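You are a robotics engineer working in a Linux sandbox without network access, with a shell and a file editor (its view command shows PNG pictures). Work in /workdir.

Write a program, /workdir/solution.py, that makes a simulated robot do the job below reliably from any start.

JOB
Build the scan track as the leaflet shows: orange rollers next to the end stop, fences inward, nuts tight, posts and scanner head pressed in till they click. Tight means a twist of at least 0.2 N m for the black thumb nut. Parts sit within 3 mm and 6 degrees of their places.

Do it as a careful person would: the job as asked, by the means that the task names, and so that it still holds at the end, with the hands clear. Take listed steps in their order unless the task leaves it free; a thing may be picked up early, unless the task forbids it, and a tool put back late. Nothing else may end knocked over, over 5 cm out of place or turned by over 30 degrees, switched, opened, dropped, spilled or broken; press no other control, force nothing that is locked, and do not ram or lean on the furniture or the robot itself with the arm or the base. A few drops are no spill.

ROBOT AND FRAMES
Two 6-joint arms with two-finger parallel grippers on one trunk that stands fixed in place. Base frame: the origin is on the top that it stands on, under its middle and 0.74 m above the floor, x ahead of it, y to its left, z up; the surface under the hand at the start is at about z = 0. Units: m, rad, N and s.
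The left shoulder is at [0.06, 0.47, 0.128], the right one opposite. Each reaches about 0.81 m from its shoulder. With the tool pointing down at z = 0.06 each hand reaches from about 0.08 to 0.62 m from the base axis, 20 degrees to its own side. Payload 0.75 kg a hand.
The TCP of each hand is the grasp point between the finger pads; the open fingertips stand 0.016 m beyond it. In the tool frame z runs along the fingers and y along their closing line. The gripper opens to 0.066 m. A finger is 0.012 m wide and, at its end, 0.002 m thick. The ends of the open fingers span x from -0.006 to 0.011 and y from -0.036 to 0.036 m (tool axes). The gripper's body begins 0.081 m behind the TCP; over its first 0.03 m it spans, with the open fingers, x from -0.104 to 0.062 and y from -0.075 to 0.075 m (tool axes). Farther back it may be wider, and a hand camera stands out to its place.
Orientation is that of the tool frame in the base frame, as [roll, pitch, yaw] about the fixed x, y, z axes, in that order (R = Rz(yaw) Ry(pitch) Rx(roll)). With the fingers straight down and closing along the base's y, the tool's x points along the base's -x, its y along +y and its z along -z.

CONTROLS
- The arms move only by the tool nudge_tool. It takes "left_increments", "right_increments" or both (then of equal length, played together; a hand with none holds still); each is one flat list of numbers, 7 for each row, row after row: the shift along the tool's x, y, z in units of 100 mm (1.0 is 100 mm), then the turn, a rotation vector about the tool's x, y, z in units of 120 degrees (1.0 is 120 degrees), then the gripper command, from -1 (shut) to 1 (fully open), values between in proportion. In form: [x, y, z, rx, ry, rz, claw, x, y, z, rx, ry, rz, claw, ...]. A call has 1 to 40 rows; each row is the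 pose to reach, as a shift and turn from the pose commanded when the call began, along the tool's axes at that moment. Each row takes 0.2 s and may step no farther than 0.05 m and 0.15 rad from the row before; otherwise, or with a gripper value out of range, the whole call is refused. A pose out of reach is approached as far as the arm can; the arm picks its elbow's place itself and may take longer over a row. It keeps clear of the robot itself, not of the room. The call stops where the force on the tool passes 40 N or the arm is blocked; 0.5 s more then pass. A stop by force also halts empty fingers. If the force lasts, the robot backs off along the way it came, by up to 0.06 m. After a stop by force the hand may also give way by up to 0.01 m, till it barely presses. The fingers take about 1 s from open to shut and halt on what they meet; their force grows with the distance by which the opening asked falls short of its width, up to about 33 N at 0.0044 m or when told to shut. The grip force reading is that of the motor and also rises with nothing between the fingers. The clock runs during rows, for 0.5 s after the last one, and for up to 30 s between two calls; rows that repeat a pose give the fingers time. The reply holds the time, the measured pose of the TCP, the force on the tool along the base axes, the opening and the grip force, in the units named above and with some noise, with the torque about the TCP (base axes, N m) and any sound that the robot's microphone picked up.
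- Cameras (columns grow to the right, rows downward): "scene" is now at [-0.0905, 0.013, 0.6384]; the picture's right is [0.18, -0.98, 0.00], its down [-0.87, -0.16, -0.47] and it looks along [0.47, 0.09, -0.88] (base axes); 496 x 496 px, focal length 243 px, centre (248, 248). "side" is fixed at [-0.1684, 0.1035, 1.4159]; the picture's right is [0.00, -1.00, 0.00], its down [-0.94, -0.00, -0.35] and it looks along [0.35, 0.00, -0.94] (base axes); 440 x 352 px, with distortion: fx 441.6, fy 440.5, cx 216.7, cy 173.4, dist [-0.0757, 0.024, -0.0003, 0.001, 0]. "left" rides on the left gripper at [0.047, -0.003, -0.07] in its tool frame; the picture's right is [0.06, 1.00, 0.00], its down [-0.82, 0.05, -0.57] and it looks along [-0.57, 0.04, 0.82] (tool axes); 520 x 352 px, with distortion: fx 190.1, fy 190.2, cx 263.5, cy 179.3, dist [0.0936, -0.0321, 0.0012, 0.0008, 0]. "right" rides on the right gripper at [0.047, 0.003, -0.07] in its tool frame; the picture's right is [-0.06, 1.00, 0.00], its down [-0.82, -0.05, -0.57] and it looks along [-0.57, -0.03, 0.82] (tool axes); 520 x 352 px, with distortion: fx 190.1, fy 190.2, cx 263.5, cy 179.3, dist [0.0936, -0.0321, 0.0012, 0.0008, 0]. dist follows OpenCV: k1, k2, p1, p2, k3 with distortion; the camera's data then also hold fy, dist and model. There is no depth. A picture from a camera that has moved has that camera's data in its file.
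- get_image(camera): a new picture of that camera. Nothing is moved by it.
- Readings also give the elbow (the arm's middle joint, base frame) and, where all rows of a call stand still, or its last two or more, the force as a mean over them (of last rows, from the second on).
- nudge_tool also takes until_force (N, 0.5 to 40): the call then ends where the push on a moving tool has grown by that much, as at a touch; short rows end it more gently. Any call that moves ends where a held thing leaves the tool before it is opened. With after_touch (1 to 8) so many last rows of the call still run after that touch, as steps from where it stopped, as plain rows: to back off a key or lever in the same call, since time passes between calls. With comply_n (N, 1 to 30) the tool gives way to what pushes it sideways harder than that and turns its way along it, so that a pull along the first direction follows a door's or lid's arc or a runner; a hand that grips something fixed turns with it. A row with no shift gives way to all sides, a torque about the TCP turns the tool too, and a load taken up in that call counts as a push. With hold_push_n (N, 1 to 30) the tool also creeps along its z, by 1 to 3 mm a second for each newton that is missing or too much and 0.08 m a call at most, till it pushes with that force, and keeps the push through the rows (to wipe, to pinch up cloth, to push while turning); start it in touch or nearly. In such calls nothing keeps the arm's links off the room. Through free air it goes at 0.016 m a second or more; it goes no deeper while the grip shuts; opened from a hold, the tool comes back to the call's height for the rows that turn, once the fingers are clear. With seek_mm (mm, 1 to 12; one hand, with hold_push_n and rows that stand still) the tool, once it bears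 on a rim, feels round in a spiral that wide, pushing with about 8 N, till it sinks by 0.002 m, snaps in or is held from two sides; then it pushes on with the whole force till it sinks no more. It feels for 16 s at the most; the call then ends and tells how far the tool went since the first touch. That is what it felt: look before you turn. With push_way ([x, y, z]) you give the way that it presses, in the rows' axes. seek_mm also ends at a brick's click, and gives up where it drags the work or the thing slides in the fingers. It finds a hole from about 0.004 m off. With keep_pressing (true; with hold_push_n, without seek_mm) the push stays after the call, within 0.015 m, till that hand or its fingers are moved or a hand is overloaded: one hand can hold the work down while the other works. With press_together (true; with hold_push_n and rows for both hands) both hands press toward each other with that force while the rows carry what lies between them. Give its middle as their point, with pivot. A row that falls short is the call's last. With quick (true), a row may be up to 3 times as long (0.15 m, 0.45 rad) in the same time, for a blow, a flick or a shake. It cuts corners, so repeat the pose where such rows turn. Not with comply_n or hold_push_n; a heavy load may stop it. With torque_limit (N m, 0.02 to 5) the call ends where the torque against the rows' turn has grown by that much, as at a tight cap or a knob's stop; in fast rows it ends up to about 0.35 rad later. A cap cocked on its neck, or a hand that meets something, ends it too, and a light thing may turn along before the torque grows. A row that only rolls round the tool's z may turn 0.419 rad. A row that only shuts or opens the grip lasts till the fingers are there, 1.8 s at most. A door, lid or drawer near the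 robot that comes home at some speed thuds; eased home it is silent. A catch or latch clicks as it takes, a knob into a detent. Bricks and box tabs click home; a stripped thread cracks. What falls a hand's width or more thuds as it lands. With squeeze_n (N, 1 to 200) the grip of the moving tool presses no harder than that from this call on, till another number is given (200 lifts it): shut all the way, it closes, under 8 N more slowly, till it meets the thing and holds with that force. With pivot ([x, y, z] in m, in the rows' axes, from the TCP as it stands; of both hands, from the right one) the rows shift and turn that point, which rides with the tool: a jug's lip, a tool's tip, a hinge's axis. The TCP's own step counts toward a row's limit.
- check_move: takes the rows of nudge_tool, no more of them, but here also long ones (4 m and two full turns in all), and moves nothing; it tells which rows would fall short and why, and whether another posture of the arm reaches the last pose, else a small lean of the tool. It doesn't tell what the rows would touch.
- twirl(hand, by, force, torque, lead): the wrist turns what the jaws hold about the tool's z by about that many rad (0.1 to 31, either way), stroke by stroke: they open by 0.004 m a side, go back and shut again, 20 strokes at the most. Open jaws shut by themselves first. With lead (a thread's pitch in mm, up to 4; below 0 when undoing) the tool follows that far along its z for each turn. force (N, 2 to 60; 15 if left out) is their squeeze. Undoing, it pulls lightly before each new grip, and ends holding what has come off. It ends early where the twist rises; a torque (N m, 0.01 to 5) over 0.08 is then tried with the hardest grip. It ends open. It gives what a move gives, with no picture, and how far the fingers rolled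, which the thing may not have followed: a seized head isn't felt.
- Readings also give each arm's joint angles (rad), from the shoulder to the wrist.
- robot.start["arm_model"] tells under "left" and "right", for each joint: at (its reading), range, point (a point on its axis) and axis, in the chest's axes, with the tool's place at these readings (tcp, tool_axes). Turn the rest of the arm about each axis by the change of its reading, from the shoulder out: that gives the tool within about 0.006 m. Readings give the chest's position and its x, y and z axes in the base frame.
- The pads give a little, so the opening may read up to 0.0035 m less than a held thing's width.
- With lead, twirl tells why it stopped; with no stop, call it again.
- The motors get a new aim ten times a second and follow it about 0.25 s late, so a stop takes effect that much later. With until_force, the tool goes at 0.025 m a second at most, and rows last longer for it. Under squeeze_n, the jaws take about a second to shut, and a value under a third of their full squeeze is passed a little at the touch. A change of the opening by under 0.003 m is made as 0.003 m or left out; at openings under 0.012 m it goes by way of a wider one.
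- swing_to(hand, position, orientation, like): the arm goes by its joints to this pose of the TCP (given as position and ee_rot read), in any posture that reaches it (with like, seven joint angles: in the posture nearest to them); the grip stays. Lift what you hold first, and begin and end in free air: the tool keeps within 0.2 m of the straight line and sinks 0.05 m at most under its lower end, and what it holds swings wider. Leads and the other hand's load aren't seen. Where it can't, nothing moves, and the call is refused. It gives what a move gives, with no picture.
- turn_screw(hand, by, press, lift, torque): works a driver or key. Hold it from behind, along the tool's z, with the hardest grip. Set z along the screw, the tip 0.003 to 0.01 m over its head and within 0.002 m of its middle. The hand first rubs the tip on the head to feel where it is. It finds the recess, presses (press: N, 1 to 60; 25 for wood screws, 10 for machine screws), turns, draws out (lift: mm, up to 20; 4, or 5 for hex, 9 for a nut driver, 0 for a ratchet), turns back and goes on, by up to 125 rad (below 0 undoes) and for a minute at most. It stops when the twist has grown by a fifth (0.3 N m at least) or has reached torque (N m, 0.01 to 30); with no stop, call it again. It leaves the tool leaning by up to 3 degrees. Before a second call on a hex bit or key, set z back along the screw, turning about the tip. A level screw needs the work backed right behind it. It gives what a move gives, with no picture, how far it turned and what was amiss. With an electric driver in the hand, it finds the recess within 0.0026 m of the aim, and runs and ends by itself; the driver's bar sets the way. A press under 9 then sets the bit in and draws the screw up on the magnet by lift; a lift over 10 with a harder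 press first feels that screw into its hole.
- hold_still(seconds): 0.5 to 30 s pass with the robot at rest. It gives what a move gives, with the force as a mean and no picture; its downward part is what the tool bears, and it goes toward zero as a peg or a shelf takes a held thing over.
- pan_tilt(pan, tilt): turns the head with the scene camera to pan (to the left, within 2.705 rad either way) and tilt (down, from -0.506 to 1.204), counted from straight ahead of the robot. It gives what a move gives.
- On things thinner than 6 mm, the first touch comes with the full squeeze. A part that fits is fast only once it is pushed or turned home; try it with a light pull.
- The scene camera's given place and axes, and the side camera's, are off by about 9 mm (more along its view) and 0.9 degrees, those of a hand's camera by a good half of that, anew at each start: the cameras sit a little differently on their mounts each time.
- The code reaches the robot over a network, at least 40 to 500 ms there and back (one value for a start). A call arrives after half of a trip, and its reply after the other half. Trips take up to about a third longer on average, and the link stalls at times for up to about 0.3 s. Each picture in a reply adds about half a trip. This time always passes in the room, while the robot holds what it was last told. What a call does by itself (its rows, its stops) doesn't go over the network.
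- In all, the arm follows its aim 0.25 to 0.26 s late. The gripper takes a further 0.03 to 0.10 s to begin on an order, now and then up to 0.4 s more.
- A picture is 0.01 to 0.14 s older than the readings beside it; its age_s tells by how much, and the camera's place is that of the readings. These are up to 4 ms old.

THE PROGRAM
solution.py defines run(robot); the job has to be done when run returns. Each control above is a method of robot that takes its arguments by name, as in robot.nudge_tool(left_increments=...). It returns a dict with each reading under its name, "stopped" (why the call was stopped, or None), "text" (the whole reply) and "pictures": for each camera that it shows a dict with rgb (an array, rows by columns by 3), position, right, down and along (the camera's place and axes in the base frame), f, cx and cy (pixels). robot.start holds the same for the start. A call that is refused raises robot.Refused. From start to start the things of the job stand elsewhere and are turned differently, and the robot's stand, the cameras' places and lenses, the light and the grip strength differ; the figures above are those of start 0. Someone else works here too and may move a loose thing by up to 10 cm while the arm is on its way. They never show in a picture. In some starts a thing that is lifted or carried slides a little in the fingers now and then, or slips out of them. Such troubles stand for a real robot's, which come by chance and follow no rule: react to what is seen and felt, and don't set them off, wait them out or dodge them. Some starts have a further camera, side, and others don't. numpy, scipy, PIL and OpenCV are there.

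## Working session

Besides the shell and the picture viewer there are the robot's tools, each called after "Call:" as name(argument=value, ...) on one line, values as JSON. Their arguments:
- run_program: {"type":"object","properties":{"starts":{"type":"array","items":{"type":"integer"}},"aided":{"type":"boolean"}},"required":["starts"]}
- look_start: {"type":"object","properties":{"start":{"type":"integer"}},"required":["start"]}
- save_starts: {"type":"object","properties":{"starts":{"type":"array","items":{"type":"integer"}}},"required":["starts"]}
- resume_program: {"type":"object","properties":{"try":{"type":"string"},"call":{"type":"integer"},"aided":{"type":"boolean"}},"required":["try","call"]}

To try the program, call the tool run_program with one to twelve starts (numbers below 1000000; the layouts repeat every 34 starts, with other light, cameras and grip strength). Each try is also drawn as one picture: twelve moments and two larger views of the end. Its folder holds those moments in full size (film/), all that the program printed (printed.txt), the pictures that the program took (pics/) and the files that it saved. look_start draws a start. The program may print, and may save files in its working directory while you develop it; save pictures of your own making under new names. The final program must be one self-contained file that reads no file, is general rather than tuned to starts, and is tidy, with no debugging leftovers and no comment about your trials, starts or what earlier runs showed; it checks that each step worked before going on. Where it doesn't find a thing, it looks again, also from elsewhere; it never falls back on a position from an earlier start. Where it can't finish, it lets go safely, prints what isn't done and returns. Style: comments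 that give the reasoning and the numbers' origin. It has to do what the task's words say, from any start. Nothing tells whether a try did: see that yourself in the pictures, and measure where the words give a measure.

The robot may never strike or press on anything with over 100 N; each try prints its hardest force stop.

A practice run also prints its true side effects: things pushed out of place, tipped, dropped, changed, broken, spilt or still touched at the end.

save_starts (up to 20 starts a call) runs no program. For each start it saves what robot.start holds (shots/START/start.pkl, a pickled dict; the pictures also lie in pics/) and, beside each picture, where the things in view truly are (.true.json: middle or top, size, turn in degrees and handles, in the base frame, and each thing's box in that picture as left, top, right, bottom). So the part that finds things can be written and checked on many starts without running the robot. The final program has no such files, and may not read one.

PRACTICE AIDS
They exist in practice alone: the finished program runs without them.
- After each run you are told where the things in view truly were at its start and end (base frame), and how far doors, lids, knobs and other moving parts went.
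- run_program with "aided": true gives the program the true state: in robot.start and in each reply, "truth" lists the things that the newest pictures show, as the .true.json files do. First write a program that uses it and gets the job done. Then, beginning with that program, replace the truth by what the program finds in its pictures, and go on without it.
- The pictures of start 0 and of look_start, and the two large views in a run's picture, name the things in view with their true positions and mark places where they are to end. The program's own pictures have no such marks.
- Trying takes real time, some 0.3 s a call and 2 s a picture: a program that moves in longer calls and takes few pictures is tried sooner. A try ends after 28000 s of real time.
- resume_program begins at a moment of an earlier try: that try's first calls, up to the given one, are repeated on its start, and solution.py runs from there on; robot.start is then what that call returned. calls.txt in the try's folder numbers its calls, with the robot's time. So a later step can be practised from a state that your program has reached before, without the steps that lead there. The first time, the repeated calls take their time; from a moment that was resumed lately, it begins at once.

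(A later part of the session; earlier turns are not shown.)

```bash
cd /workdir && cat src/40_bench.py src/45_plan.py
```

```text
# --------------------------------------------------------------------------------- the bench

# Deviations (side, height, yaw, tilt) of a thing that lies flat where an overview showed it, of one that was just
# measured or set down, of one that may be caught on an edge, of one that fell on other things, and of the frame.
AT_REST, JUST_SEEN, ASKEW, FALLEN, STEADY = (5, 1.5, 2.5, 0.4), (2, 1.5, 1.5, 0.4), (5, 5, 4, 4), (6, 12, 4, 8), (1, 0.5, 0.3, 0.1)


class Part:
    """A thing on the bench, or a place for one. Its pose is kept relative to its carrier: a part, an arm or none."""

    def __init__(self, kind, pose, carrier=None):
        self.kind = kind
        self.doubt = AT_REST        # how well its pose is known
        self.origin = None          # the place that it last rested at
        self.seat = None            # the place on the track that it has taken
        self.rolled = 0.0           # how far it has been screwed on
        self.failures = []          # the arms and tool poses that have not worked
        self.put(pose, carrier)

    def put(self, pose, carrier):
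        self.carrier = carrier
        self.local = invert(carrier.pose) @ pose if carrier else pose

    @property
    def pose(self):
        return self.carrier.pose @ self.local if self.carrier else self.local

    def update(self, pose):
        self.put(pose, self.carrier)


def balls(radius, *axes):
    centres = lattice(*axes)
    return np.c_[centres, np.full(len(centres), radius)]


# The hand as balls (x, y, z, radius), from its stated size and from pictures: the fingers' slide,
# the two camera housings, and the wrist. The forearm's balls are given from the wrist back.
HAND_BALLS = np.r_[balls(16, (-24, 0, 24), spread(-64, 64, 18), [-93]), balls(19, (-91, -69, -47), (-12, 12), (-96, -112)),
                   balls(15, (43, 53), [0], (-73, -87)), balls(38, [0], [0], (-135, -165)), balls(58, [0], [0], [-200])]
FOREARM_BALLS = balls(42, [0], [0], spread(-300, -60, 40))


def hand_balls(gap, held=None):
    """The hand with its fingers, and with what it holds, given as (shape, pose in the tool's frame)."""
    heights = np.array([FINGERTIP, 9, 3, -4, -12, -21, -30, -40, -48, -58, -68])
    low, high, thickness = (np.interp(-heights, -FINGER[:, 0], FINGER[:, k]) for k in (1, 2, 3))
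    low, high = np.minimum(low, -6), np.maximum(high, 11)       # the tips' stated span
    fingers = [(x, side * (gap / 2 + y), heights[k], 0) for k in range(len(heights)) for side in (1, -1)
               for x in (low[k], (low[k] + high[k]) / 2, high[k]) for y in (0, thickness[k])]
    return np.r_[HAND_BALLS, fingers, shape_balls(*held) if held else np.zeros((0, 4))]


def shape_balls(shape, pose):
    some = np.concatenate([balls(radius, *[spread(m - h, m + h, 15) if h < 7 else np.linspace(m - h, m + h, 2 + int(h / 8))
                                           for m, h in zip(middle, half)]) for middle, half, radius in shape.blocks])
    return np.c_[apply(pose, some[:, :3]), some[:, 3]]


class Obstacles:
    """The rounded boxes of some things, given as (shape, pose), and the table."""

    def __init__(self, things):
        blocks = [(invert(pose @ shift(*middle)), half, radius) for shape, pose in things for middle, half, radius in shape.blocks]
        self.frames, self.halves, self.radii = map(np.array, zip(*blocks))

    def distances(self, points, some=slice(None)):
        frames = self.frames[some, :3]
        out = np.abs(frames[..., :3] @ points.T + frames[..., 3:]) - self.halves[some, :, None]
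        return np.sqrt((np.maximum(out, 0) ** 2).sum(1)) + np.minimum(out.max(1), 0) - self.radii[some, None]

    def clearance(self, centres, radii, table=True):
        """For each set of balls, the least distance to anything; more than 80 mm is not told exactly."""
        least = []
        for each in np.reshape(centres, (-1, len(radii), 3)):
            middle = each.mean(0, keepdims=True)
            near = self.distances(middle)[:, 0] < (norm(each - middle) + radii).max() + 80
            least.append(min((self.distances(each, near) - radii).min(initial=80),
                             (each[:, 2] - radii).min() if table else np.inf))
        return np.array(least)


def arm_balls(arm, joints, hand):
    links = arm.links(joints)
    return (np.concatenate([apply(links[-1], hand[:, :3]), apply(links[3], FOREARM_BALLS[:, :3])], -2),
            np.r_[hand[:, 3], FOREARM_BALLS[:, 3]])


def arm_room(obstacles, arm, joints, hand):
    """An arm's clearance from things and from itself. Its own limit is exactly known, and so needs 6 mm less."""
    return np.minimum(obstacles.clearance(*arm_balls(arm, joints, hand)), arm.own_room(joints) + 6)


def within_reach(points):
    """Where the job's things can lie: ahead of the trunk, between the arms' feet and their reach."""
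    return (points[:, 0] > -70) & (points[:, 0] < 760) & (np.abs(points[:, 1]) < 600)


class Bench:
    """What is known of the things on the table, and moves that keep clear of them."""

    def __init__(self, robot):
        self.robot = robot
        self.arms = [Arm(robot, hand) for hand in ("left", "right")]
        self.parts, self.lost = [], []
        self.greys, self.scene_error = {}, np.eye(4)
        self.random = np.random.default_rng(0)
        self.anywhere = Shape()     # the layer that a lost part may lie in
        self.anywhere.block((-1000, -1000, -500), (1000, 1000, 70))
        # The head's pole, which leans back, and the arms' feet, as the pictures show them.
        self.trunk = Shape()
        self.trunk.rod((0, 0, -45), 45, 90)
        for z in range(60, 600, 80):
            self.trunk.block((-0.2 * z - 30, -22, z - 55), (-0.2 * z + 30, 22, z + 55), 15)
        for arm in self.arms:
            for half, height in (((102, 45), 20), ((45, 102), 20), ((76, 76), 20)):
                self.trunk.box(np.r_[arm.foot[:2, 3] - half, 0], np.r_[arm.foot[:2, 3] + half, height])
            self.trunk.rod(np.r_[arm.foot[:2, 3], -70], 70, 260)

    def of_kind(self, *kinds):
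        return [part for part in self.parts if part.kind in kinds]

    def held_by(self, arm):
        return next((part for part in self.parts if part.carrier is arm), None)

    def others(self, *left_out):
        return [(part.kind.shape, part.pose) for part in self.parts if part not in left_out]

    def obstacles(self, *left_out, wary=False):
        layer = [(self.anywhere, np.eye(4))] if wary and self.lost else []
        return Obstacles(self.others(*left_out) + [(self.trunk, np.eye(4))] + layer)

    def lose(self, part):
        if part in self.lost:
            return
        if not isinstance(part.carrier, Arm):
            part.origin = Part(part.kind, part.pose, part.carrier)
        part.put(part.pose, None)
        self.parts.remove(part)
        self.lost.append(part)

    def find(self, part, pose, carrier=None, deviations=AT_REST):
        part.put(pose, carrier)
        part.doubt, part.failures = deviations, []
        self.lost.remove(part)
        self.parts.append(part)

    def picture(self, camera):
        data = self.robot.get_image(camera=camera)["pictures"][camera]
        arm = next((arm for arm in self.arms if arm.hand == camera), None)
        if arm:
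            arm.joints = solve_joints(arm.foot, camera_pose(data) @ invert(arm.mount))
            picture = Picture(data, arm.camera())
            picture.hide(arm.pose, finger_solids(arm.gap), 4)
        else:
            picture = Picture(data, camera_pose(data) @ (self.scene_error if camera == "scene" else np.eye(4)))
            picture.hide(np.eye(4), [box for box in self.trunk.boxes() if box[:, Z].mean() < 50], 0)
            for each in self.arms:
                centres, radii = arm_balls(each, each.joints, np.r_[HAND_BALLS, balls(25, [0], (-40, 40), (-10, -50))])
                picture.hide(np.eye(4), [centre + 0.8 * radius * CUBE for centre, radius in zip(centres, radii)], 3)
        if camera not in self.greys:
            self.greys[camera] = picture.table_grey()
        picture.grey = self.greys[camera]
        return picture

    def route(self, arm, goal):
        """Joints to pass on the way to the goal: straight if that is clear, else over the lowest clear detour."""
        part = self.held_by(arm)
        hand = hand_balls(max(arm.gap, arm.opening), part and (part.kind.shape, part.local))
        obstacles = self.obstacles(part, wary=True)
        ends = np.array([arm.joints, goal])
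        tools = arm.tool(ends)
        room = arm_room(obstacles, arm, ends, hand)

        def shortfalls(path):
            """By how much a path misses the clearance it should have, and the clearance it must have."""
            joints = np.concatenate([np.linspace(a, b, 3 + int(np.abs(b - a).max() / 0.04))
                                     for a, b in zip([arm.joints] + path, path)])
            clear = arm_room(obstacles, arm, joints, hand)
            # 30 mm cover the sag and the cut corners well; the ends may be tighter, as they are.
            from_ends = apart(arm.tool(joints)[:, None], tools)
            return [(np.minimum(most, (room - 2 + slope * from_ends).min(1)) - clear).max() for most, slope in ((30, 0.3), (12, 0.1))]

        def paths():
            yield [goal]
            climbs = []
            for lift in (0, 35, 70, 110, 160, 220):
                tops = [arm.solve_leaning(raised(tool, tools[:, 2, 3].max() + lift - tool[2, 3])) for tool in tools]
                if all(top is not None for top in tops):
                    climbs.append(tops)
                    yield tops + [goal]
            for _ in range(60 if climbs else 0):
                up, down = climbs[self.random.integers(len(climbs))]
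                via = up + self.random.uniform(size=6) * (down - up) + self.random.normal(0, [0.25, 0.25, 0.25, 0.1, 0.2, 0.6])
                yield [up, np.clip(via, LOWEST_JOINTS, HIGHEST_JOINTS), down, goal]

        tried = []
        for path in paths():
            wished, needed = shortfalls(path)
            if wished <= 0:
                return path
            if needed <= 0:
                tried.append((wished + 0.1 * len(tried), path))
        if not tried:
            raise Trouble(f"no clear way for the {arm.hand} arm")
        return min(tried, key=lambda entry: entry[0])[1]

    def travel(self, arm, goal):
        """Bring an arm to these joints through free air, with the other one out of the way."""
        for other in self.arms:
            if other is not arm:
                self.park(other)
        arm.fix_aim()
        arm.sweep(self.route(arm, goal), 0.6 if self.held_by(arm) else 1.0)

    def park(self, arm):
        if np.abs(arm.joints - arm.parking).max() > 0.1:
            arm.fix_aim()
            arm.sweep(self.route(arm, arm.parking), 1.0)

    def viewpoints(self, arm, targets, nearest, farthest):
        """Postures of all sorts, well clear of everything, that point the hand's camera at one target each."""
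        random, count = self.random, len(targets)
        cameras = (turn(Z, random.uniform(-np.pi, np.pi, count)) @ turn(Y, random.uniform(-0.6, 0.9, count))
                   @ turn(X, random.uniform(-0.5, 0.5, count)) @ DOWN @ arm.mount)
        cameras[:, :3, 3] = targets - cameras[:, :3, 2] * random.uniform(nearest, farthest, (count, 1))
        joints, allowed = arm.solve(cameras @ invert(arm.mount))
        joints = joints[allowed & (arm.tool(joints)[:, 2, 3] > 150) & (cameras[:, 2, 2] < -0.7)][:200]
        return joints[arm_room(self.obstacles(wary=True), arm, joints, hand_balls(OPEN)) > 70]


# ---------------------------------------------------------------------------------- planning

STAND_OFF = 60          # the hand looks from this far behind its grasp
HOVER = 18              # and carries a part to this height over its first touch
RELAY_COST = 10         # what setting a part down on the way is worth, in the costs below
UNCHECKED = 1.5         # the cost put on a grasp whose clearance is not yet known


def lift_from(kind, carrier):
    """How far a part must go straight up from a carrier, or from the table, to be free."""
    return HOVER + (kind.first_touch if carrier else 5)


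class Site:
    """What it costs one arm to hold a part at some poses: by pose, by grasp, and by way of applying the grasp.

    The ways are the turns that leave the part alike. Where it is picked off the table, they also
    include askew ones: the closing fingers then turn the part into line.
    """

    def __init__(self, bench, arm, part, poses, lift, wanted=slice(None), askew=False, seat=False, kind=None):
        kind = self.kind = kind or part.kind
        easy_tilt, (best_wrist, easy_wrist) = (kind.easy_tilt, kind.wrist) if seat else (Kind.easy_tilt, Kind.wrist)
        self.arm, self.obstacles, self.poses = arm, bench.obstacles(part), np.reshape(poses, (-1, 4, 4))
        skews = np.array([(0, 0, 0)] + (kind.skews if askew else []))
        pivots = shift(*(kind.grasps @ shift(z=4))[:, :3, 3].T)[:, None]
        holds = pivots @ from_step(np.c_[0 * skews, skews * DEG]) @ invert(pivots) @ kind.grasps[:, None]
        self.holds = (kind.alike[:, None] @ holds[:, None]).reshape(len(kind.grasps), -1, 4, 4)
        self.skews = np.tile(skews, (len(kind.alike), 1))
        tools = self.poses[:, None, None] @ self.holds[wanted]
        joints, allowed = arm.solve(np.array([tools, raised(tools, lift), tools @ shift(z=-STAND_OFF)]))
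        # Upright tools, bent elbows and wrists with room to roll are best. Costs of 1 are slight.
        costs = ((np.arccos(np.clip(-tools[..., 2, 2], -1, 1)) / easy_tilt) ** 2
                 + (np.maximum(0.85 - joints[..., 2].min(0), 0) / 0.2) ** 2
                 + (np.maximum(np.abs(joints[0, ..., 5] - best_wrist) - easy_wrist, 0) / 0.6) ** 2
                 + ((self.skews / [10, 10, 18]) ** 2).sum(1) + self.skews.any(1))
        self.costs = np.full((len(self.poses),) + self.holds.shape[:2], np.inf)
        self.costs[:, wanted] = np.where(allowed.all(0), costs + UNCHECKED, np.inf)
        for failed in [tool for failed_arm, tool in part.failures if failed_arm is arm]:
            self.costs[:, wanted] += 2 * (apart(tools, failed) < 40) * (np.abs(tools - failed)[..., :3, :3].max((-1, -2)) < 0.35)
        # A part that was measured a little below the table has the table there.
        self.outline = shape_balls(part.kind.shape, np.eye(4))
        self.least, self.checked = self.costs.min(2), np.zeros(self.costs.shape, bool)

    def usable(self):
        return np.isfinite(self.least).any(0)

    def best(self, place, grasp):
        """The index of the best way, the tool's pose on the part, and the opening that clears the part."""
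        index = place % len(self.poses), grasp, self.costs[place % len(self.poses), grasp].argmin()
        opening = self.kind.width + self.kind.spare + 0.7 * abs(self.skews[index[2], Z])
        return index, self.holds[index[1:]], min(opening, OPEN)

    def check(self, place, grasp):
        """Add the cost of being near other things, which is slow to reckon. True if it was known already."""
        index, hold, opening = self.best(place, grasp)
        if self.checked[index]:
            return True
        joints, _ = self.arm.solve(self.poses[index[0]] @ hold @ shift(z=np.array([0, -12, -30, -STAND_OFF])))
        centres, radii = arm_balls(self.arm, joints, np.unique(np.r_[hand_balls(opening), hand_balls(self.kind.width)], axis=0))
        room = self.obstacles.clearance(centres, radii, table=False).min()
        table = min(0, (apply(self.poses[index[0]], self.outline[:, :3])[:, 2] - self.outline[:, 3]).min())
        blocked = min(room, (centres[..., 2] - radii).min() - table, self.arm.own_room(joints).min() - 6) < 1
        # The hand's body and the forearm are less exactly known than the fingers.
        room = min(room, self.obstacles.clearance(centres[:, radii > 0], radii[radii > 0]).min() / 2)
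        self.costs[index] += np.inf if blocked else (max(7 - room, 0) / 2.2) ** 2 - UNCHECKED
        self.checked[index], self.least[index[:2]] = True, self.costs[index[:2]].min()
        return False


class Move:
    """One arm's way to carry a part to a goal: the grasp, and the tool's pose on the part at both ends."""

    def __init__(self, cost, start, end, place, grasp):
        self.cost, self.arm, self.grasp, self.place = cost, start.arm, start.kind.grasps[grasp], place
        _, self.pick, self.opening = start.best(place, grasp)
        self.drop, self.goal = end.best(place, grasp)[1], None


def cheapest(part, *stages, extra=0.0):
    """The first move of the best plan. Each stage lists a pair of sites for each arm; stages share a place."""
    kind = stages[0][0][0].kind
    camera_side = kind.grasps[:, :2, X] / norm(kind.grasps[:, :2, X])[:, None]
    liking = (((kind.grasps[:, :2, 3] * camera_side).sum(1) - kind.off_middle) / 30) ** 2
    body_room = Obstacles([(part.kind.shape, np.eye(4))]).clearance(apply(kind.grasps, HAND_BALLS[:, :3]), HAND_BALLS[:, 3], table=False)
    liking[body_room < 4] = np.inf
    while True:
        totals = [np.array([start.least + end.least + liking for start, end in stage]) for stage in stages]
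        sums = extra + sum(total.min((0, 2)) for total in totals)
        place = sums.argmin()
        if sums[place] == np.inf:
            return None
        choices = [np.unravel_index(total[:, place].argmin(), total[:, place].shape) for total in totals]
        if all([site.check(place, grasp) for stage, (arm, grasp) in zip(stages, choices) for site in stage[arm]]):
            return Move(sums[place], *stages[0][choices[0][0]], place, choices[0][1])


def shelves(bench, part):
    """Free places to set a part down at, the best first: their poses, costs and carriers."""
    kind, places = part.kind, []
    outline = shape_balls(kind.shape, np.eye(4))
    outline = outline[::1 + len(outline) // 60]

    def room(poses, *left_out):
        return bench.obstacles(part, *left_out).clearance(apply(poses, outline[:, :3]), outline[:, 3], table=False)

    for carrier in bench.parts:
        if carrier.kind.name == kind.shelves[0]:
            poses = carrier.pose @ kind.shelves[1]
            places += [(pose, 1.0, carrier) for pose in poses[room(poses, carrier) > -1.5]]
    x, y, yaw = bench.random.permutation(lattice(range(150, 520, 25), range(-275, 276, 25), np.arange(12) * 30 * DEG)).T
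    poses = shift(x, y) @ turn(Z, yaw) @ kind.rests[0]
    places += [(pose, kind.table_cost + (max(35 - gap, 0) / 15) ** 2, None) for pose, gap in zip(poses, room(poses)) if gap > 10]
    return sorted(places, key=lambda place: place[1])[:400]


def plan(bench, part, seat):
    """The next move that brings a part to its seat: straight there, or to a place from which it goes on."""
    lift = lift_from(part.kind, seat.carrier)
    starts = [Site(bench, arm, part, part.pose, lift_from(part.kind, part.carrier), askew=not part.carrier) for arm in bench.arms]
    ends = [Site(bench, arm, part, seat.pose, lift, seat=True) for arm in bench.arms]
    move = cheapest(part, list(zip(starts, ends)))
    if move:
        move.goal = seat
    places = shelves(bench, part) if not move or move.cost > RELAY_COST else []
    if places and any(start.usable().any() for start in starts):
        poses, costs, carriers = zip(*places)
        middles = [Site(bench, arm, part, poses, lift, start.usable() | end.usable())
                   for arm, start, end in zip(bench.arms, starts, ends)]
        relay = cheapest(part, list(zip(starts, middles)), list(zip(middles, ends)), extra=RELAY_COST + np.array(costs))
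        if relay and (not move or relay.cost < move.cost):
            move = relay
            move.goal = Part(part.kind, poses[relay.place], carriers[relay.place])
    return move


def plan_fastening(bench, part):
    """The hand and grasp to press a seated part home with, or to tighten it."""
    sites = [Site(bench, arm, part, part.pose, 0, seat=True, kind=part.kind.pressed) for arm in bench.arms]
    return cheapest(part, list(zip(sites, sites)))


def plan_set_down(bench, part, arm, spoilt):
    """Where to put a part down as it lies in the fingers: where it came from, or else on a free place."""
    held = copy.copy(part.kind)
    held.grasps = invert(part.local)[None]
    places = [(part.origin.pose, 0.0, part.origin.carrier)] + shelves(bench, part)
    poses, costs, carriers = zip(*places)
    site = Site(bench, arm, part, poses, lift_from(part.kind, True), kind=held)
    costs = np.add(costs, [apart(pose, part.pose) / 100 + 100 * any(apart(pose, each.pose) < 20 for each in spoilt) for pose in poses])
    move = cheapest(part, [(site, site)], extra=costs)
    if move:
        move.goal = Part(part.kind, poses[move.place], carriers[move.place])
    return move
```

```bash
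cd /workdir && cat src/50_survey.py
```

```text
# -------------------------------------------------------------------- survey and calibration

HEAD_VIEWS = ((0.1, 1.0), (0.55, 1.0), (-0.4, 1.0), (0.1, 1.2))     # pan and tilt; the first shows the whole bench


def overviews(bench):
    """Pictures of the whole bench with the arms parked: from the head, turned several ways, and from the side."""
    for arm in bench.arms:
        bench.park(arm)
    for pan, tilt in HEAD_VIEWS:
        bench.robot.pan_tilt(pan=pan, tilt=tilt)
        yield bench.picture("scene")
    if "side" in bench.robot.start["pictures"]:
        yield bench.picture("side")


def stock(bench, holder, picture):
    """Add what a holder starts with: rollers, of which the two most orange are such, or the posts and the head."""
    if holder.kind is TRAY:
        poses = holder.pose @ shift(TRAY_PLACES, 0, TRAY_AXLES) @ turn(Z, np.pi / 2)
        ranks = np.argsort(np.argsort(-colour_score(picture, ORANGE, poses)))
        bench.parts += [Part(ORANGE if rank < 2 else STEEL, pose, holder) for rank, pose in zip(ranks, poses)]
    if holder.kind is STAND:
        bench.parts += [Part(POST if y else HEAD, holder.pose @ shift(0, y, STAND_TOP), holder) for y in STAND_PLACES]
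        bench.lose(bench.of_kind(HEAD)[0])      # it may lie beside the stand, which only a close look tells


def covered(parts, points):
    return np.any([part.kind.overlap(part.pose, shift(*points.T)) for part in parts] + [np.zeros(len(points))], axis=0)


def on_table(bench, picture, part, count):
    """Fits of things like a lost part on the bare table."""
    kind = part.kind if part.origin else {TRAY: FULL_TRAY, STAND: FULL_STAND}.get(part.kind, part.kind)
    flat = bench.of_kind(FRAME, TRAY, STAND, LEAFLET, BEAM, part.kind)
    return detect(picture, kind, kind.rests, count, lambda points: within_reach(points) & ~covered(flat, points), bench.others())


def survey(bench, frame=None):
    """Find everything anew, but for a frame that is given. What the overviews do not show stays on the list of lost things."""
    kinds = [FRAME] * (not frame) + [LEAFLET, TRAY, STAND] + [RAIL] * 2 + [STOP, BEAM] + [NUT] * 4
    bench.parts, bench.lost = [frame] if frame else [], [Part(kind, shift(350)) for kind in kinds]
    for picture in overviews(bench):
        for kind in dict.fromkeys(kinds):       # large things first, so that small ones are not looked for on them
            lost = [part for part in bench.lost if part.kind is kind]
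            for part, fit in zip(lost, on_table(bench, picture, lost[0], len(lost)) if lost else ()):
                bench.find(part, fit.pose)
                stock(bench, part, picture)
        if not any(part.kind in kinds for part in bench.lost):
            break
    bench.lost = [part for part in bench.lost if part.kind is not LEAFLET]      # it is only something to keep clear of
    if not bench.of_kind(FRAME):
        raise Trouble("the track frame was not found")


class Calibration:
    """Both arms' errors and the frame's place (x, y, yaw), fitted to the hand cameras' views of the frame."""

    def __init__(self, bench):
        self.bench, self.frame = bench, bench.of_kind(FRAME)[0]
        self.surveyed = shift(*self.frame.pose[:2, 3]) @ turn(Z, np.arctan2(*self.frame.pose[1::-1, 0])) @ FRAME.rests[0]
        self.scale = np.r_[ARM_DOUBT, ARM_DOUBT, 12, 12, 2 * DEG]
        self.state, self.covariance = np.zeros(len(self.scale)), np.eye(len(self.scale))
        self.views = {arm: [] for arm in bench.arms}

    def unpack(self, state):
        values = state * self.scale
        errors = dict(zip(self.bench.arms, np.split(values[:-3], 2)))
        return errors, self.surveyed @ shift(*values[-3:-1]) @ turn(Z, values[-1])

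    def frame_in_camera(self, arm, joints, state):
        errors, frame = self.unpack(state)
        return invert(arm.camera(joints, errors[arm])) @ frame

    def slopes(self, arm, joints):
        """How the frame's pose in the camera depends on the state."""
        here = self.frame_in_camera(arm, joints, self.state)
        return np.stack([step_between(here, self.frame_in_camera(arm, joints, self.state + nudge)) / 0.01
                         for nudge in 0.01 * np.eye(len(self.state))], -1)

    def misses(self, state):
        misses = [state]
        for arm, views in self.views.items():
            if views:
                joints, seen, weights = map(np.array, zip(*views))
                steps = (weights @ step_between(seen, self.frame_in_camera(arm, joints, state))[..., None])[..., 0]
                # A view that fits none of the others loses its say.
                misses.append((steps / (1 + (steps ** 2).sum(1, keepdims=True) / 40) ** 0.25).ravel())
        return np.concatenate(misses)

    def view(self, arm, joints):
        self.bench.travel(arm, joints)
        picture = self.bench.picture(arm.hand)
        slopes = self.slopes(arm, arm.joints)
        floor = doubt(self.frame.pose, 0.35, 0.35, 0.1, 0.1)       # what the error model leaves unexplained
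        fit = measure(picture, FRAME, self.frame.pose, 1.5 * slopes @ self.covariance @ slopes.T + 9 * floor,
                      self.bench.others(self.frame))
        if fit.score < FRAME.least_fit:
            return
        noise = np.linalg.inv(fit.information + 1e-6 * np.eye(6)) + floor
        self.views[arm].append((arm.joints, invert(picture.pose) @ fit.pose, np.linalg.cholesky(np.linalg.inv(noise)).T))
        result = least_squares(self.misses, self.state, method="lm", xtol=1e-3)
        self.state, self.covariance = result.x, np.linalg.inv(result.jac.T @ result.jac)
        errors, frame = self.unpack(self.state)
        self.frame.update(frame)
        for each, error in errors.items():
            each.error = error

    def run(self, wanted=8):
        for arm in self.bench.arms:
            targets = apply(self.frame.pose, np.random.default_rng(1).uniform(-1, 1, (1500, 3)) * [110, 50, 0])
            joints = self.bench.viewpoints(arm, targets, 230, 400)
            for tried in range(len(joints)):
                if len(self.views[arm]) == wanted or tried > len(self.views[arm]) + 3:
                    break
                # Take the view that tells most, for the least travel.
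                slopes = self.slopes(arm, joints) / np.repeat([0.5, 0.15 * DEG], 3)[:, None]
                gain = np.linalg.slogdet(np.eye(6) + slopes @ self.covariance @ np.swapaxes(slopes, 1, 2))[1]
                best = np.argmax(gain - 0.3 * np.abs(joints - arm.joints).max(1))
                self.view(arm, joints[best])
                joints = np.delete(joints, best, 0)
            if len(self.views[arm]) < wanted - 2:
                raise Trouble(f"the {arm.hand} arm could not be calibrated")


def calibrate(bench):
    """Calibrate the arms on the frame, and the head's camera on the frame as the arms found it; then survey again."""
    survey(bench)
    Calibration(bench).run()
    frame = bench.of_kind(FRAME)[0]
    picture = next(overviews(bench))
    fit = measure(picture, FRAME, frame.pose, doubt(frame.pose, 14, 12, 2.5, 1.2))
    if fit.score < FRAME.least_fit:
        raise Trouble("the frame is not where the hands saw it")
    bench.scene_error = bench.scene_error @ invert(picture.pose) @ frame.pose @ invert(fit.pose) @ picture.pose
    survey(bench, frame)


def close_view(bench, place, unlike=None):
    """A picture of a place from the nearer hand: a steep one, which hides least, or one from 30 degrees off another."""
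    for arm in sorted(bench.arms, key=lambda arm: norm(arm.foot[:3, 3] - place)):
        joints = bench.viewpoints(arm, np.tile(place, (800, 1)), 230, 330)
        if len(joints):
            ways = arm.camera(joints)[:, :3, Z]
            costs = ways[:, Z] + bench.random.uniform(0, 0.2, len(ways))
            if unlike:
                costs += 4 * np.maximum(ways @ (place - unlike.pose[:3, 3]) / norm(place - unlike.pose[:3, 3]) - np.cos(30 * DEG), 0)
            arm.opening = OPEN
            bench.travel(arm, joints[costs.argmin()])
            return bench.picture(arm.hand)
    return None


def sightings(bench, picture, part):
    """Where a picture suggests that a lost part is: fits, each with its carrier and its deviations."""
    kind, place = part.kind, part.origin
    if place:       # it may only have been hard to see, or have dropped back to where it was taken from
        fit = measure(picture, kind, place.pose, doubt(place.pose, *ASKEW), bench.others(), kind.slides)
        if fit.clear(kind):
            yield fit, place.carrier, ASKEW
    for fit in on_table(bench, picture, part, 2):
        yield fit, None, AT_REST
    if place:       # it may have fallen on the frame, the tray or the stand, where its like must not pass for it
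        picture = copy.copy(picture)
        picture.hidden = picture.hidden.copy()
        for other in bench.of_kind(kind):
            picture.hide(other.pose, kind.shape.boxes(), 1)
        below, rests = bench.of_kind(FRAME, TRAY, STAND, BEAM), [raised(kind.rests[0], level) for level in (20, 50)]
        for fit in detect(picture, kind, rests, 2, lambda points: covered(below, points), bench.others(), FALLEN):
            yield fit, None, FALLEN


def search_for(bench, part):
    """Look all over the bench for a lost part, first where it was last known to be. A find has to show from two sides."""
    kind, hint, refuted = part.kind, part.pose[:3, 3] * [1, 1, 0], []
    everywhere = sorted(lattice((150, 450), (-450, -150, 150, 450), [0]), key=lambda place: norm(place - hint))
    pictures = itertools.chain((close_view(bench, hint) for _ in range(3)), overviews(bench),
                               (close_view(bench, place) for place in everywhere))
    for picture in filter(None, pictures):
        for first, carrier, deviations in sightings(bench, picture, part):
            if sum(apart(first.pose, pose) < 15 for pose in refuted) > 1:
                continue
            # What the first picture told holds, but for the error of its camera's place.
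            before = np.linalg.inv(first.information + np.linalg.inv(doubt(first.pose, *deviations))) + doubt(first.pose, *AT_REST)
            second = close_view(bench, apply(first.pose, kind.patches[0][2]).mean(0), picture)
            fit = second and measure(second, kind, first.pose, before, bench.others(), kind.slides)
            if fit and fit.clear(kind) and not any(apart(fit.pose, other.pose) < 15 for other in bench.of_kind(kind)):
                # A holder that was only pushed aside keeps its ends, and so the order of what it holds.
                turned = kind is STAND and fit.pose[:3, X] @ part.pose[:3, X] < 0
                bench.find(part, fit.pose @ HALF_TURNS[int(turned)], carrier, JUST_SEEN if deviations is AT_REST else ASKEW)
                return None if part.origin else stock(bench, part, second)
            refuted.append(first.pose)
    raise Trouble(f"the {kind.name} was not found")


def search(bench):
    while bench.lost:
        search_for(bench, bench.lost[0])
```

```bash
cd /workdir && cat src/60_job.py
```

```text
# ----------------------------------------------------------------------------------- the job

HARDEST_PUSH = 34.0     # N; a push fit takes up to 25, and a call stops at 40
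TIGHT = 0.36            # N m: the 0.2 asked for, 0.08 that a free nut reads, and as much again to spare
NUT_TRAVEL, NUT_PITCH = 8.4, 1.25       # from where a nut rests on its stud down to the rail; per turn
# Where a blocked part is tried next: on a sunflower spiral. Its chamfers catch it from about 2 mm off.
PECKS = [(0, 0)] + [0.85 * np.sqrt(k) * np.array([np.cos(2.4 * k), np.sin(2.4 * k)]) for k in range(17)]


def sits(part, place):
    """A part that is caught on an edge stands 10 mm or more too high there; pictures tell heights to 2 mm."""
    kind = part.kind
    misses = apply(part.pose, kind.probes) - apply(place.pose @ kind.alike, kind.probes)
    misses = misses[norm(misses).max(1).argmin()]
    log('  misfit %.1f %.1f' % (norm(misses[:, :2]).max(), misses[:, Z].max()))
    return norm(misses[:, :2]).max() < 4.5 and misses[:, Z].max() < 5.5 + kind.proud


def height_left(part):
    """How far a part that stands in its seat still has to go down."""
    if part.kind is NUT:
        return max(NUT_TRAVEL - NUT_PITCH * part.rolled / (2 * np.pi), 0.5)
    return np.clip(part.pose[Z, 3] - part.seat.pose[Z, 3], 0, part.kind.proud + 1)


class Job:
    def __init__(self, robot):
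        self.bench = Bench(robot)
        self.seats = []         # those still to fill, in the leaflet's order
        self.trying = None      # the part, the arm and the tool poses of the move under way

    # Looking

    def see(self, picture, part, near, wide, sinkings=(0,), slides=()):
        """Measure a part near its known pose, searching wider and lower if need be; False if it does not show."""
        kind, others = part.kind, self.bench.others(part)
        fit = measure(picture, kind, part.pose, near, others)
        if fit.support.min() < 0.4:
            # A wide search always finds some edges, so what it finds has to be clearly better.
            other = max((measure(picture, kind, raised(part.pose, -depth), wide, others, slides) for depth in sinkings),
                        key=lambda each: each.support.mean())
            if other.support.mean() > fit.support.mean() + 0.05 and other.score > kind.least_fit + 0.08:
                fit = other
        if fit.score < kind.least_fit:
            return False
        part.update(fit.pose)
        return True

    def see_carrier(self, picture, carrier):
        """Measuring what a part rests on, or is to, takes out what error the arm has in this posture."""
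        if not carrier or carrier.kind is TRAY:     # the tray's notched walls are only roughly modelled
            return
        self.see_carrier(picture, carrier.carrier)
        deviations = STEADY if carrier.kind is FRAME else carrier.doubt
        fit = measure(picture, carrier.kind, carrier.pose, doubt(carrier.pose, *deviations), self.bench.others(carrier))
        if fit.score > carrier.kind.least_fit:
            carrier.update(fit.pose)
        elif fit.points > 80 and fit.support.mean() < 0.26 and not carrier.carrier:
            self.bench.lose(carrier)
            raise Trouble(f"the {carrier.kind.name} is not where it was")

    def see_lying(self, arm, part):
        picture = self.bench.picture(arm.hand)
        self.see_carrier(picture, part.carrier)
        seen = self.see(picture, part, doubt(part.pose, *part.doubt), doubt(part.pose, *ASKEW), slides=part.kind.slides)
        if part.seat:       # then its carrier tells best where it is
            part.update(part.seat.pose @ shift(z=height_left(part)))
        elif not seen:
            self.bench.lose(part)
            raise Trouble(f"a {part.kind.name} is not where it was")

    def see_held(self, arm, part, carrier):
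        """Measure a part in the fingers, which fix it well only along their closing line: it may slide and swivel."""
        if not arm.grips(part.kind.width):
            raise Trouble(f"the {part.kind.name} has left the fingers")
        picture = self.bench.picture(arm.hand)
        self.see_carrier(picture, carrier)
        axes = np.kron(np.eye(2), part.local[:3, :3].T)
        axes[:3, 3:] = part.local[:3, :3].T @ np.cross(part.local[:3, 3], np.eye(3))
        deviations = np.array([(2, 0.8, 2, 1, 3, 0.8), (7, 1.5, 7, 2.5, 12, 2.5)]) * np.repeat([1, DEG], 3)
        return self.see(picture, part, *[axes @ np.diag(each ** 2) @ axes.T for each in deviations], sinkings=(0, 12, 24))

    # Picking and placing

    def reach_for(self, part, choose):
        """Bring the open fingers around a part by the move that choose() plans, looking at it twice on the way."""
        for _ in range(4):
            move = choose()
            if not move:
                raise Trouble(f"no hand can reach the {part.kind.name} as needed")
            log('PLAN', part.kind.name, move.arm.hand, 'cost %.1f' % move.cost, 'final', move.goal in self.seats, show(part.pose @ move.pick), move.goal and show(move.goal.pose @ move.drop))
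            arm, planned = move.arm, part.pose @ move.pick
            self.trying = part, move.arm, [planned] + ([move.goal.pose @ move.drop] if move.goal else [])
            arm.opening = OPEN
            self.bench.travel(arm, arm.solve(planned @ shift(z=-STAND_OFF))[0])
            self.see_lying(arm, part)
            change = step_between(planned, part.pose @ move.pick)
            if norm(change[:3]) > 12 or norm(change[3:]) > 6 * DEG:
                continue
            arm.settle(part.pose @ move.pick @ shift(z=-36), within=2.5, tries=2)
            self.see_lying(arm, part)
            if apart(planned, part.pose @ move.pick) > 15:
                arm.glide(arm.pose @ shift(z=-24))
                continue
            arm.opening = move.opening
            for back in (24, 10, 0):
                miss = arm.settle(part.pose @ move.pick @ shift(z=-back), within=1.5, tries=2)
                if norm(miss) > 3.5:
                    miss = arm.settle(part.pose @ move.pick @ shift(z=-back), within=2.5, tries=3)
                log('  pick', back, miss, arm.force)
                if arm.stopped or norm(miss) > 7:
                    raise Trouble(f"the fingers do not get around the {part.kind.name}")
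            return move
        raise Trouble(f"the {part.kind.name} does not stay put")

    def pick(self, part, move):
        arm, kind = move.arm, part.kind
        arm.set_fingers(0)
        log('  closed', '%.1f' % arm.gap, arm.reply[arm.hand + '_finger_force'], show6(step_between(part.pose @ move.pick, arm.pose)), arm.force)
        if not arm.grips(kind.width):
            raise Trouble(f"the fingers missed the {kind.name}")
        part.origin = Part(kind, part.pose, part.carrier)
        part.put(arm.pose @ invert(move.grasp), arm)
        if not arm.glide(raised(arm.pose, lift_from(kind, part.origin.carrier)), learn=False):
            raise Trouble(f"the {kind.name} could not be lifted: {arm.stopped}")
        log('  lifted', '%.1f' % arm.gap, arm.force)

    def lower(self, part, arm, tool, touch):
        """Lower a part in steps short enough to press only lightly on what it meets; gives how it lies from its goal."""
        probes = apply(part.local, part.kind.probes)
        for height in [touch + 9] + list(np.arange(touch + 4, -12, -4.0)):
            if height > touch:
                arm.settle(raised(tool, height), probes, within=1.0, tries=1 if height > touch + 4 else 3)
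            else:
                arm.glide(raised(tool, height), learn=False)
            if not arm.grips(part.kind.width):
                raise Trouble(f"the {part.kind.name} has left the fingers")
            miss = ((arm.pose - tool) @ part.local)[:3, 3]
            log('  down %.1f' % height, miss, arm.force)
            if arm.stopped or arm.force[Z] > CONTACT + 3 * (miss[Z] > 3) or (height <= touch and miss[Z] - height > 8):
                break
        return miss

    def insert(self, part, arm, goal):
        """Lower a held part into its goal, anew and a little aside while it is blocked. A nut only meets its stud."""
        kind, unseen = part.kind, 0
        touch = kind.first_touch if goal.carrier else 0
        for offset in PECKS:
            unseen += not self.see_held(arm, part, goal.carrier)
            if unseen > 2:
                raise Trouble(f"the {kind.name} is not seen in the fingers")
            tools = goal.pose @ kind.alike @ invert(part.local)
            tool = shift(*offset) @ tools[norm(step_between(arm.pose, tools)[:, 3:]).argmin()]
            miss = self.lower(part, arm, tool, touch)
            if self.clicked(part) or (not goal.carrier and miss[Z] < 6):
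                return
            if goal.carrier and kind is NUT:
                if norm(miss[:2]) < 2 and miss[Z] < touch + 3 and self.start_thread(part, arm):
                    return
            elif miss[Z] < (touch + kind.proud) / 2:
                self.see_held(arm, part, goal.carrier)
                # What is pressed in sticks already, and lifting it again would take its carrier along.
                if sits(part, goal) or (kind.pressed and part.pose[Z, 3] < goal.pose[Z, 3] + touch - 6):
                    return
            if not arm.glide(raised(arm.pose, max(touch + 12 - miss[Z], 5)), learn=False):
                raise Trouble(f"the {kind.name} could not be lifted again: {arm.stopped}")
            arm.fix_aim()
        raise Trouble(f"the {kind.name} does not go into its place")

    def withdraw(self, arm):
        arm.glide(arm.pose @ shift(z=-30), learn=False)
        arm.opening = OPEN
        arm.glide(arm.pose @ shift(z=30 - STAND_OFF))

    def deliver(self, part, move):
        """Carry a held part to the move's goal and leave it there."""
        arm, goal, kind = move.arm, move.goal, part.kind
        self.bench.travel(arm, arm.solve(raised(goal.pose @ move.drop, lift_from(kind, goal.carrier)))[0])
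        self.insert(part, arm, goal)
        arm.relax()
        arm.set_fingers(kind.width + kind.spare)
        part.put(goal.pose, goal.carrier)
        part.doubt = JUST_SEEN
        if goal in self.seats:
            part.update(raised(goal.pose, NUT_TRAVEL if kind is NUT else kind.proud))
            part.seat = goal if kind is NUT or self.clicked(part) else None     # the pull or the click has shown it
        self.withdraw(arm)

    def fit(self, part, seat):
        """Bring a part to its seat, by way of another place if no one grasp will do."""
        for _ in range(3):
            move = self.reach_for(part, lambda: plan(self.bench, part, seat))
            self.pick(part, move)
            self.deliver(part, move)
            if not part.seat:
                self.see_lying(move.arm, part)
                part.seat = seat if move.goal is seat and sits(part, seat) else None
            if part.seat:
                log('RESULT', part.kind.name, show6(step_between(seat.pose, part.pose)))
                return
        raise Trouble(f"the {part.kind.name} does not sit in its seat")

    # Fastening

    def free_roll(self, arm):
        """The wrist's widest range about its angle over which the hand's body stays clear."""
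        wrists = np.arange(-2.8, 2.81, 0.1)
        joints = np.c_[np.tile(arm.joints[:5], (len(wrists), 1)), wrists]
        room = arm_room(self.bench.obstacles(), arm, joints, HAND_BALLS)
        blocked = wrists[room < min(10, np.interp(arm.joints[5], wrists, room) - 2)]
        return (blocked[blocked < arm.joints[5]].max(initial=-2.9) + 0.1, blocked[blocked > arm.joints[5]].min(initial=2.9) - 0.1)

    def start_thread(self, part, arm):
        """Give the nut its first turn; True if a light pull then shows that the stud holds it."""
        first = arm.joints[5]
        arm.press(4 - arm.force[Z])
        arm.roll(self.free_roll(arm)[1], torque_limit=0.25)
        part.rolled, start = arm.joints[5] - first, arm.pose
        log('  first turn %.2f' % part.rolled, arm.force, '%.2f' % arm.twist)
        for height in (3, 6, 9):
            arm.glide(raised(start, height), learn=False)
            log('  pull', height, '%.1f' % (arm.pose[Z, 3] - start[Z, 3]), arm.force)
            if arm.pose[Z, 3] > start[Z, 3] + 3:
                arm.glide(raised(start, 10), learn=False)
                arm.roll(first)
                return False
            if arm.force[Z] < -CONTACT - 1:
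                break
        return True

    def screw_down(self, part, arm, hold):
        """Turn a nut in long strokes till the twist rises, then in small steps till it is tight."""
        first, last = self.free_roll(arm)
        for _ in range(int(60 / (last - first)) + 4):
            arm.fix_aim()
            arm.roll(first)
            joints = arm.solve(part.seat.pose @ shift(z=height_left(part)) @ hold)[0]
            tool = arm.tool(np.r_[joints[:5], first])
            miss = arm.settle(tool, within=1.2, tries=3)
            if norm(miss) > 3.5 and not arm.stopped:
                miss = arm.settle(tool, within=2.5, tries=3)
            if norm(miss) > 5 or arm.stopped:
                raise Trouble("the hand does not come to rest around a nut")
            arm.set_fingers(NUT.width)
            arm.set_fingers(0)
            log('  regrip', miss, '%.1f' % arm.gap, arm.force)
            if not arm.grips(NUT.width):
                raise Trouble("the fingers missed a nut on its stud")
            # A stop takes effect a quarter of a second late, so near the rail the strokes slow down.
            # They then also leave the wrist room to tighten.
            end, step = (last, 0.41) if height_left(part) > 2.2 else (last - 0.15 * (last - first), 0.15)
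            free = arm.roll(end, step, torque_limit=0.2)
            part.rolled += arm.joints[5] - first
            log('  stroke %.1f' % part.rolled, free, '%.2f' % arm.twist, '%.1f' % arm.gap, arm.force)
            if not free:
                arm.relax()     # after a stop the arm hangs on the nut
                # Before it has come most of the way, a nut that will not turn is not on the rail.
                if self.tighten(arm, last) and height_left(part) < 0.4 * NUT_TRAVEL:
                    return
            arm.set_fingers(NUT.width + NUT.spare)
        raise Trouble("a nut does not come tight")

    def tighten(self, arm, last):
        """On the rail, a nut takes 1.15 N m more for each rad, so a step adds 0.06. False if the fingers slip first."""
        twists, start = [0] * 5, arm.pose
        while len(twists) < 25 and arm.aim[5] < last + 0.1 and arm.roll(arm.aim[5] + 0.05):
            twists.append(arm.twist)
            log('  tighten %.3f %.2f' % (arm.joints[5], arm.twist), '%.1f' % arm.gap, '%.1f' % apart(arm.pose, start))
            # The reading's noise is 0.025, so it takes two readings, or more of them a little lower.
            if np.mean(twists[-2:]) > TIGHT or np.mean(twists[-5:]) > TIGHT - 0.04:
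                return True
            if not arm.grips(NUT.width) or apart(arm.pose, start) > 4:
                break
        return False

    def press_home(self, part, arm):
        """Push a part that stands in its seat, harder and harder, until it clicks."""
        start = arm.pose
        if part.kind.pressed.width:
            arm.set_fingers(0)
        arm.glide(raised(start, -3), learn=False)
        for _ in range(20):
            slid = arm.pose[:3, 3] - start[:3, 3]
            log('  press', slid, arm.force, '%.1f' % arm.gap)
            slipped = norm(slid[:2]) > 6 or slid[Z] < -8 - part.kind.proud
            if self.clicked(part) or arm.force[Z] > HARDEST_PUSH or slipped or not arm.press(4, -0.6 * slid[:2]):
                break

    def clicked(self, part):
        return bool(part.kind.pressed) and any(arm.clicks for arm in self.bench.arms)

    def fasten(self, part):
        move = self.reach_for(part, lambda: plan_fastening(self.bench, part))
        if part.kind is NUT:
            self.screw_down(part, move.arm, move.pick)
        else:
            self.press_home(part, move.arm)
        move.arm.relax()
        move.arm.set_fingers(move.opening)
        self.withdraw(move.arm)
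        if part.kind.pressed and not self.clicked(part):
            raise Trouble(f"the {part.kind.name} did not click")

    # The whole, and what to do when a step fails

    def set_down(self, part, arm):
        spoilt = []
        while len(spoilt) < 3 and arm.grips(part.kind.width):
            arm.glide(raised(arm.pose, 20), learn=False)
            move = plan_set_down(self.bench, part, arm, spoilt)
            if not move:
                break
            log('SET DOWN', part.kind.name, 'cost %.1f' % move.cost, show(move.goal.pose))
            try:
                return self.deliver(part, move)
            except Trouble as trouble:
                log('TROUBLE setting down', trouble)
                spoilt.append(move.goal)
                if part.carrier is not arm:
                    return

    def clear_hands(self):
        """After a trouble, leave both hands empty, open and clear of the work."""
        for arm in self.bench.arms:
            part = self.bench.held_by(arm)
            if part:
                self.set_down(part, arm)
            if part and part.carrier is arm:
                # With no place to be had, it is lowered onto whatever lies below, and then looked for.
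                while arm.grips(part.kind.width) and arm.force[Z] < CONTACT + 3 and arm.pose[Z, 3] > FINGERTIP + 4:
                    if not arm.glide(raised(arm.pose, -5), learn=False):
                        break
                self.bench.lose(part)
            if arm.opening < OPEN:
                arm.relax()
                arm.set_fingers(max(arm.opening, arm.gap + 12))
                self.withdraw(arm)

    def attempt(self, action, *arguments):
        for count in itertools.count(1):
            try:
                self.clear_hands()
                return action(*arguments)
            except Trouble as trouble:
                log('TROUBLE', trouble)
                if count == 7:
                    raise
                print(f"{trouble}; trying again")
            if self.trying:
                part, arm, tools = self.trying
                part.failures += [(arm, tool) for tool in tools]
            self.trying = None

    def fill(self, seat):
        search(self.bench)
        parts = self.bench.of_kind(seat.kind)
        part = next((part for part in parts if part.seat is seat), None)
        if not part:
            loose = [part for part in parts if not part.seat]
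            moves = [plan(self.bench, part, seat) for part in loose]
            part = loose[np.argmin([move.cost if move else np.inf for move in moves])]
            self.fit(part, seat)
        if part.kind is NUT or (part.kind.pressed and not self.clicked(part)):
            self.fasten(part)
        part.put(seat.pose, seat.carrier)
        self.trying = None

    def prepare(self):
        calibrate(self.bench)
        search(self.bench)
        for kind, base, poses in STEPS:
            carrier = self.bench.of_kind(base)[0]
            seats = [Part(kind, carrier.pose @ pose, carrier) for pose in poses]
            # The seats far from the parts come first, while the hand can still lean in over the near ones.
            self.seats += sorted(seats, key=lambda seat: -apart(seat.pose, self.bench.of_kind(kind)[0].pose))

    def build(self):
        while self.seats:
            checkpoint(self, self.seats[0].kind.name)
            for arm in self.bench.arms:
                arm.clicks = 0
            self.attempt(self.fill, self.seats[0])
            self.seats.pop(0)

    def stand_clear(self):
        for arm in self.bench.arms:
            self.bench.park(arm)


def run(robot):
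    job = Job(robot)
    try:
        job.attempt(job.prepare)
        job.build()
        print("the scan track is built")
    except Trouble as trouble:
        print(f"stopped: {trouble}. Not done:", ", ".join(seat.kind.name for seat in job.seats) or "all steps")
    try:
        job.attempt(job.stand_clear)
    except Trouble as trouble:
        print(f"the hands are not clear: {trouble}")
```

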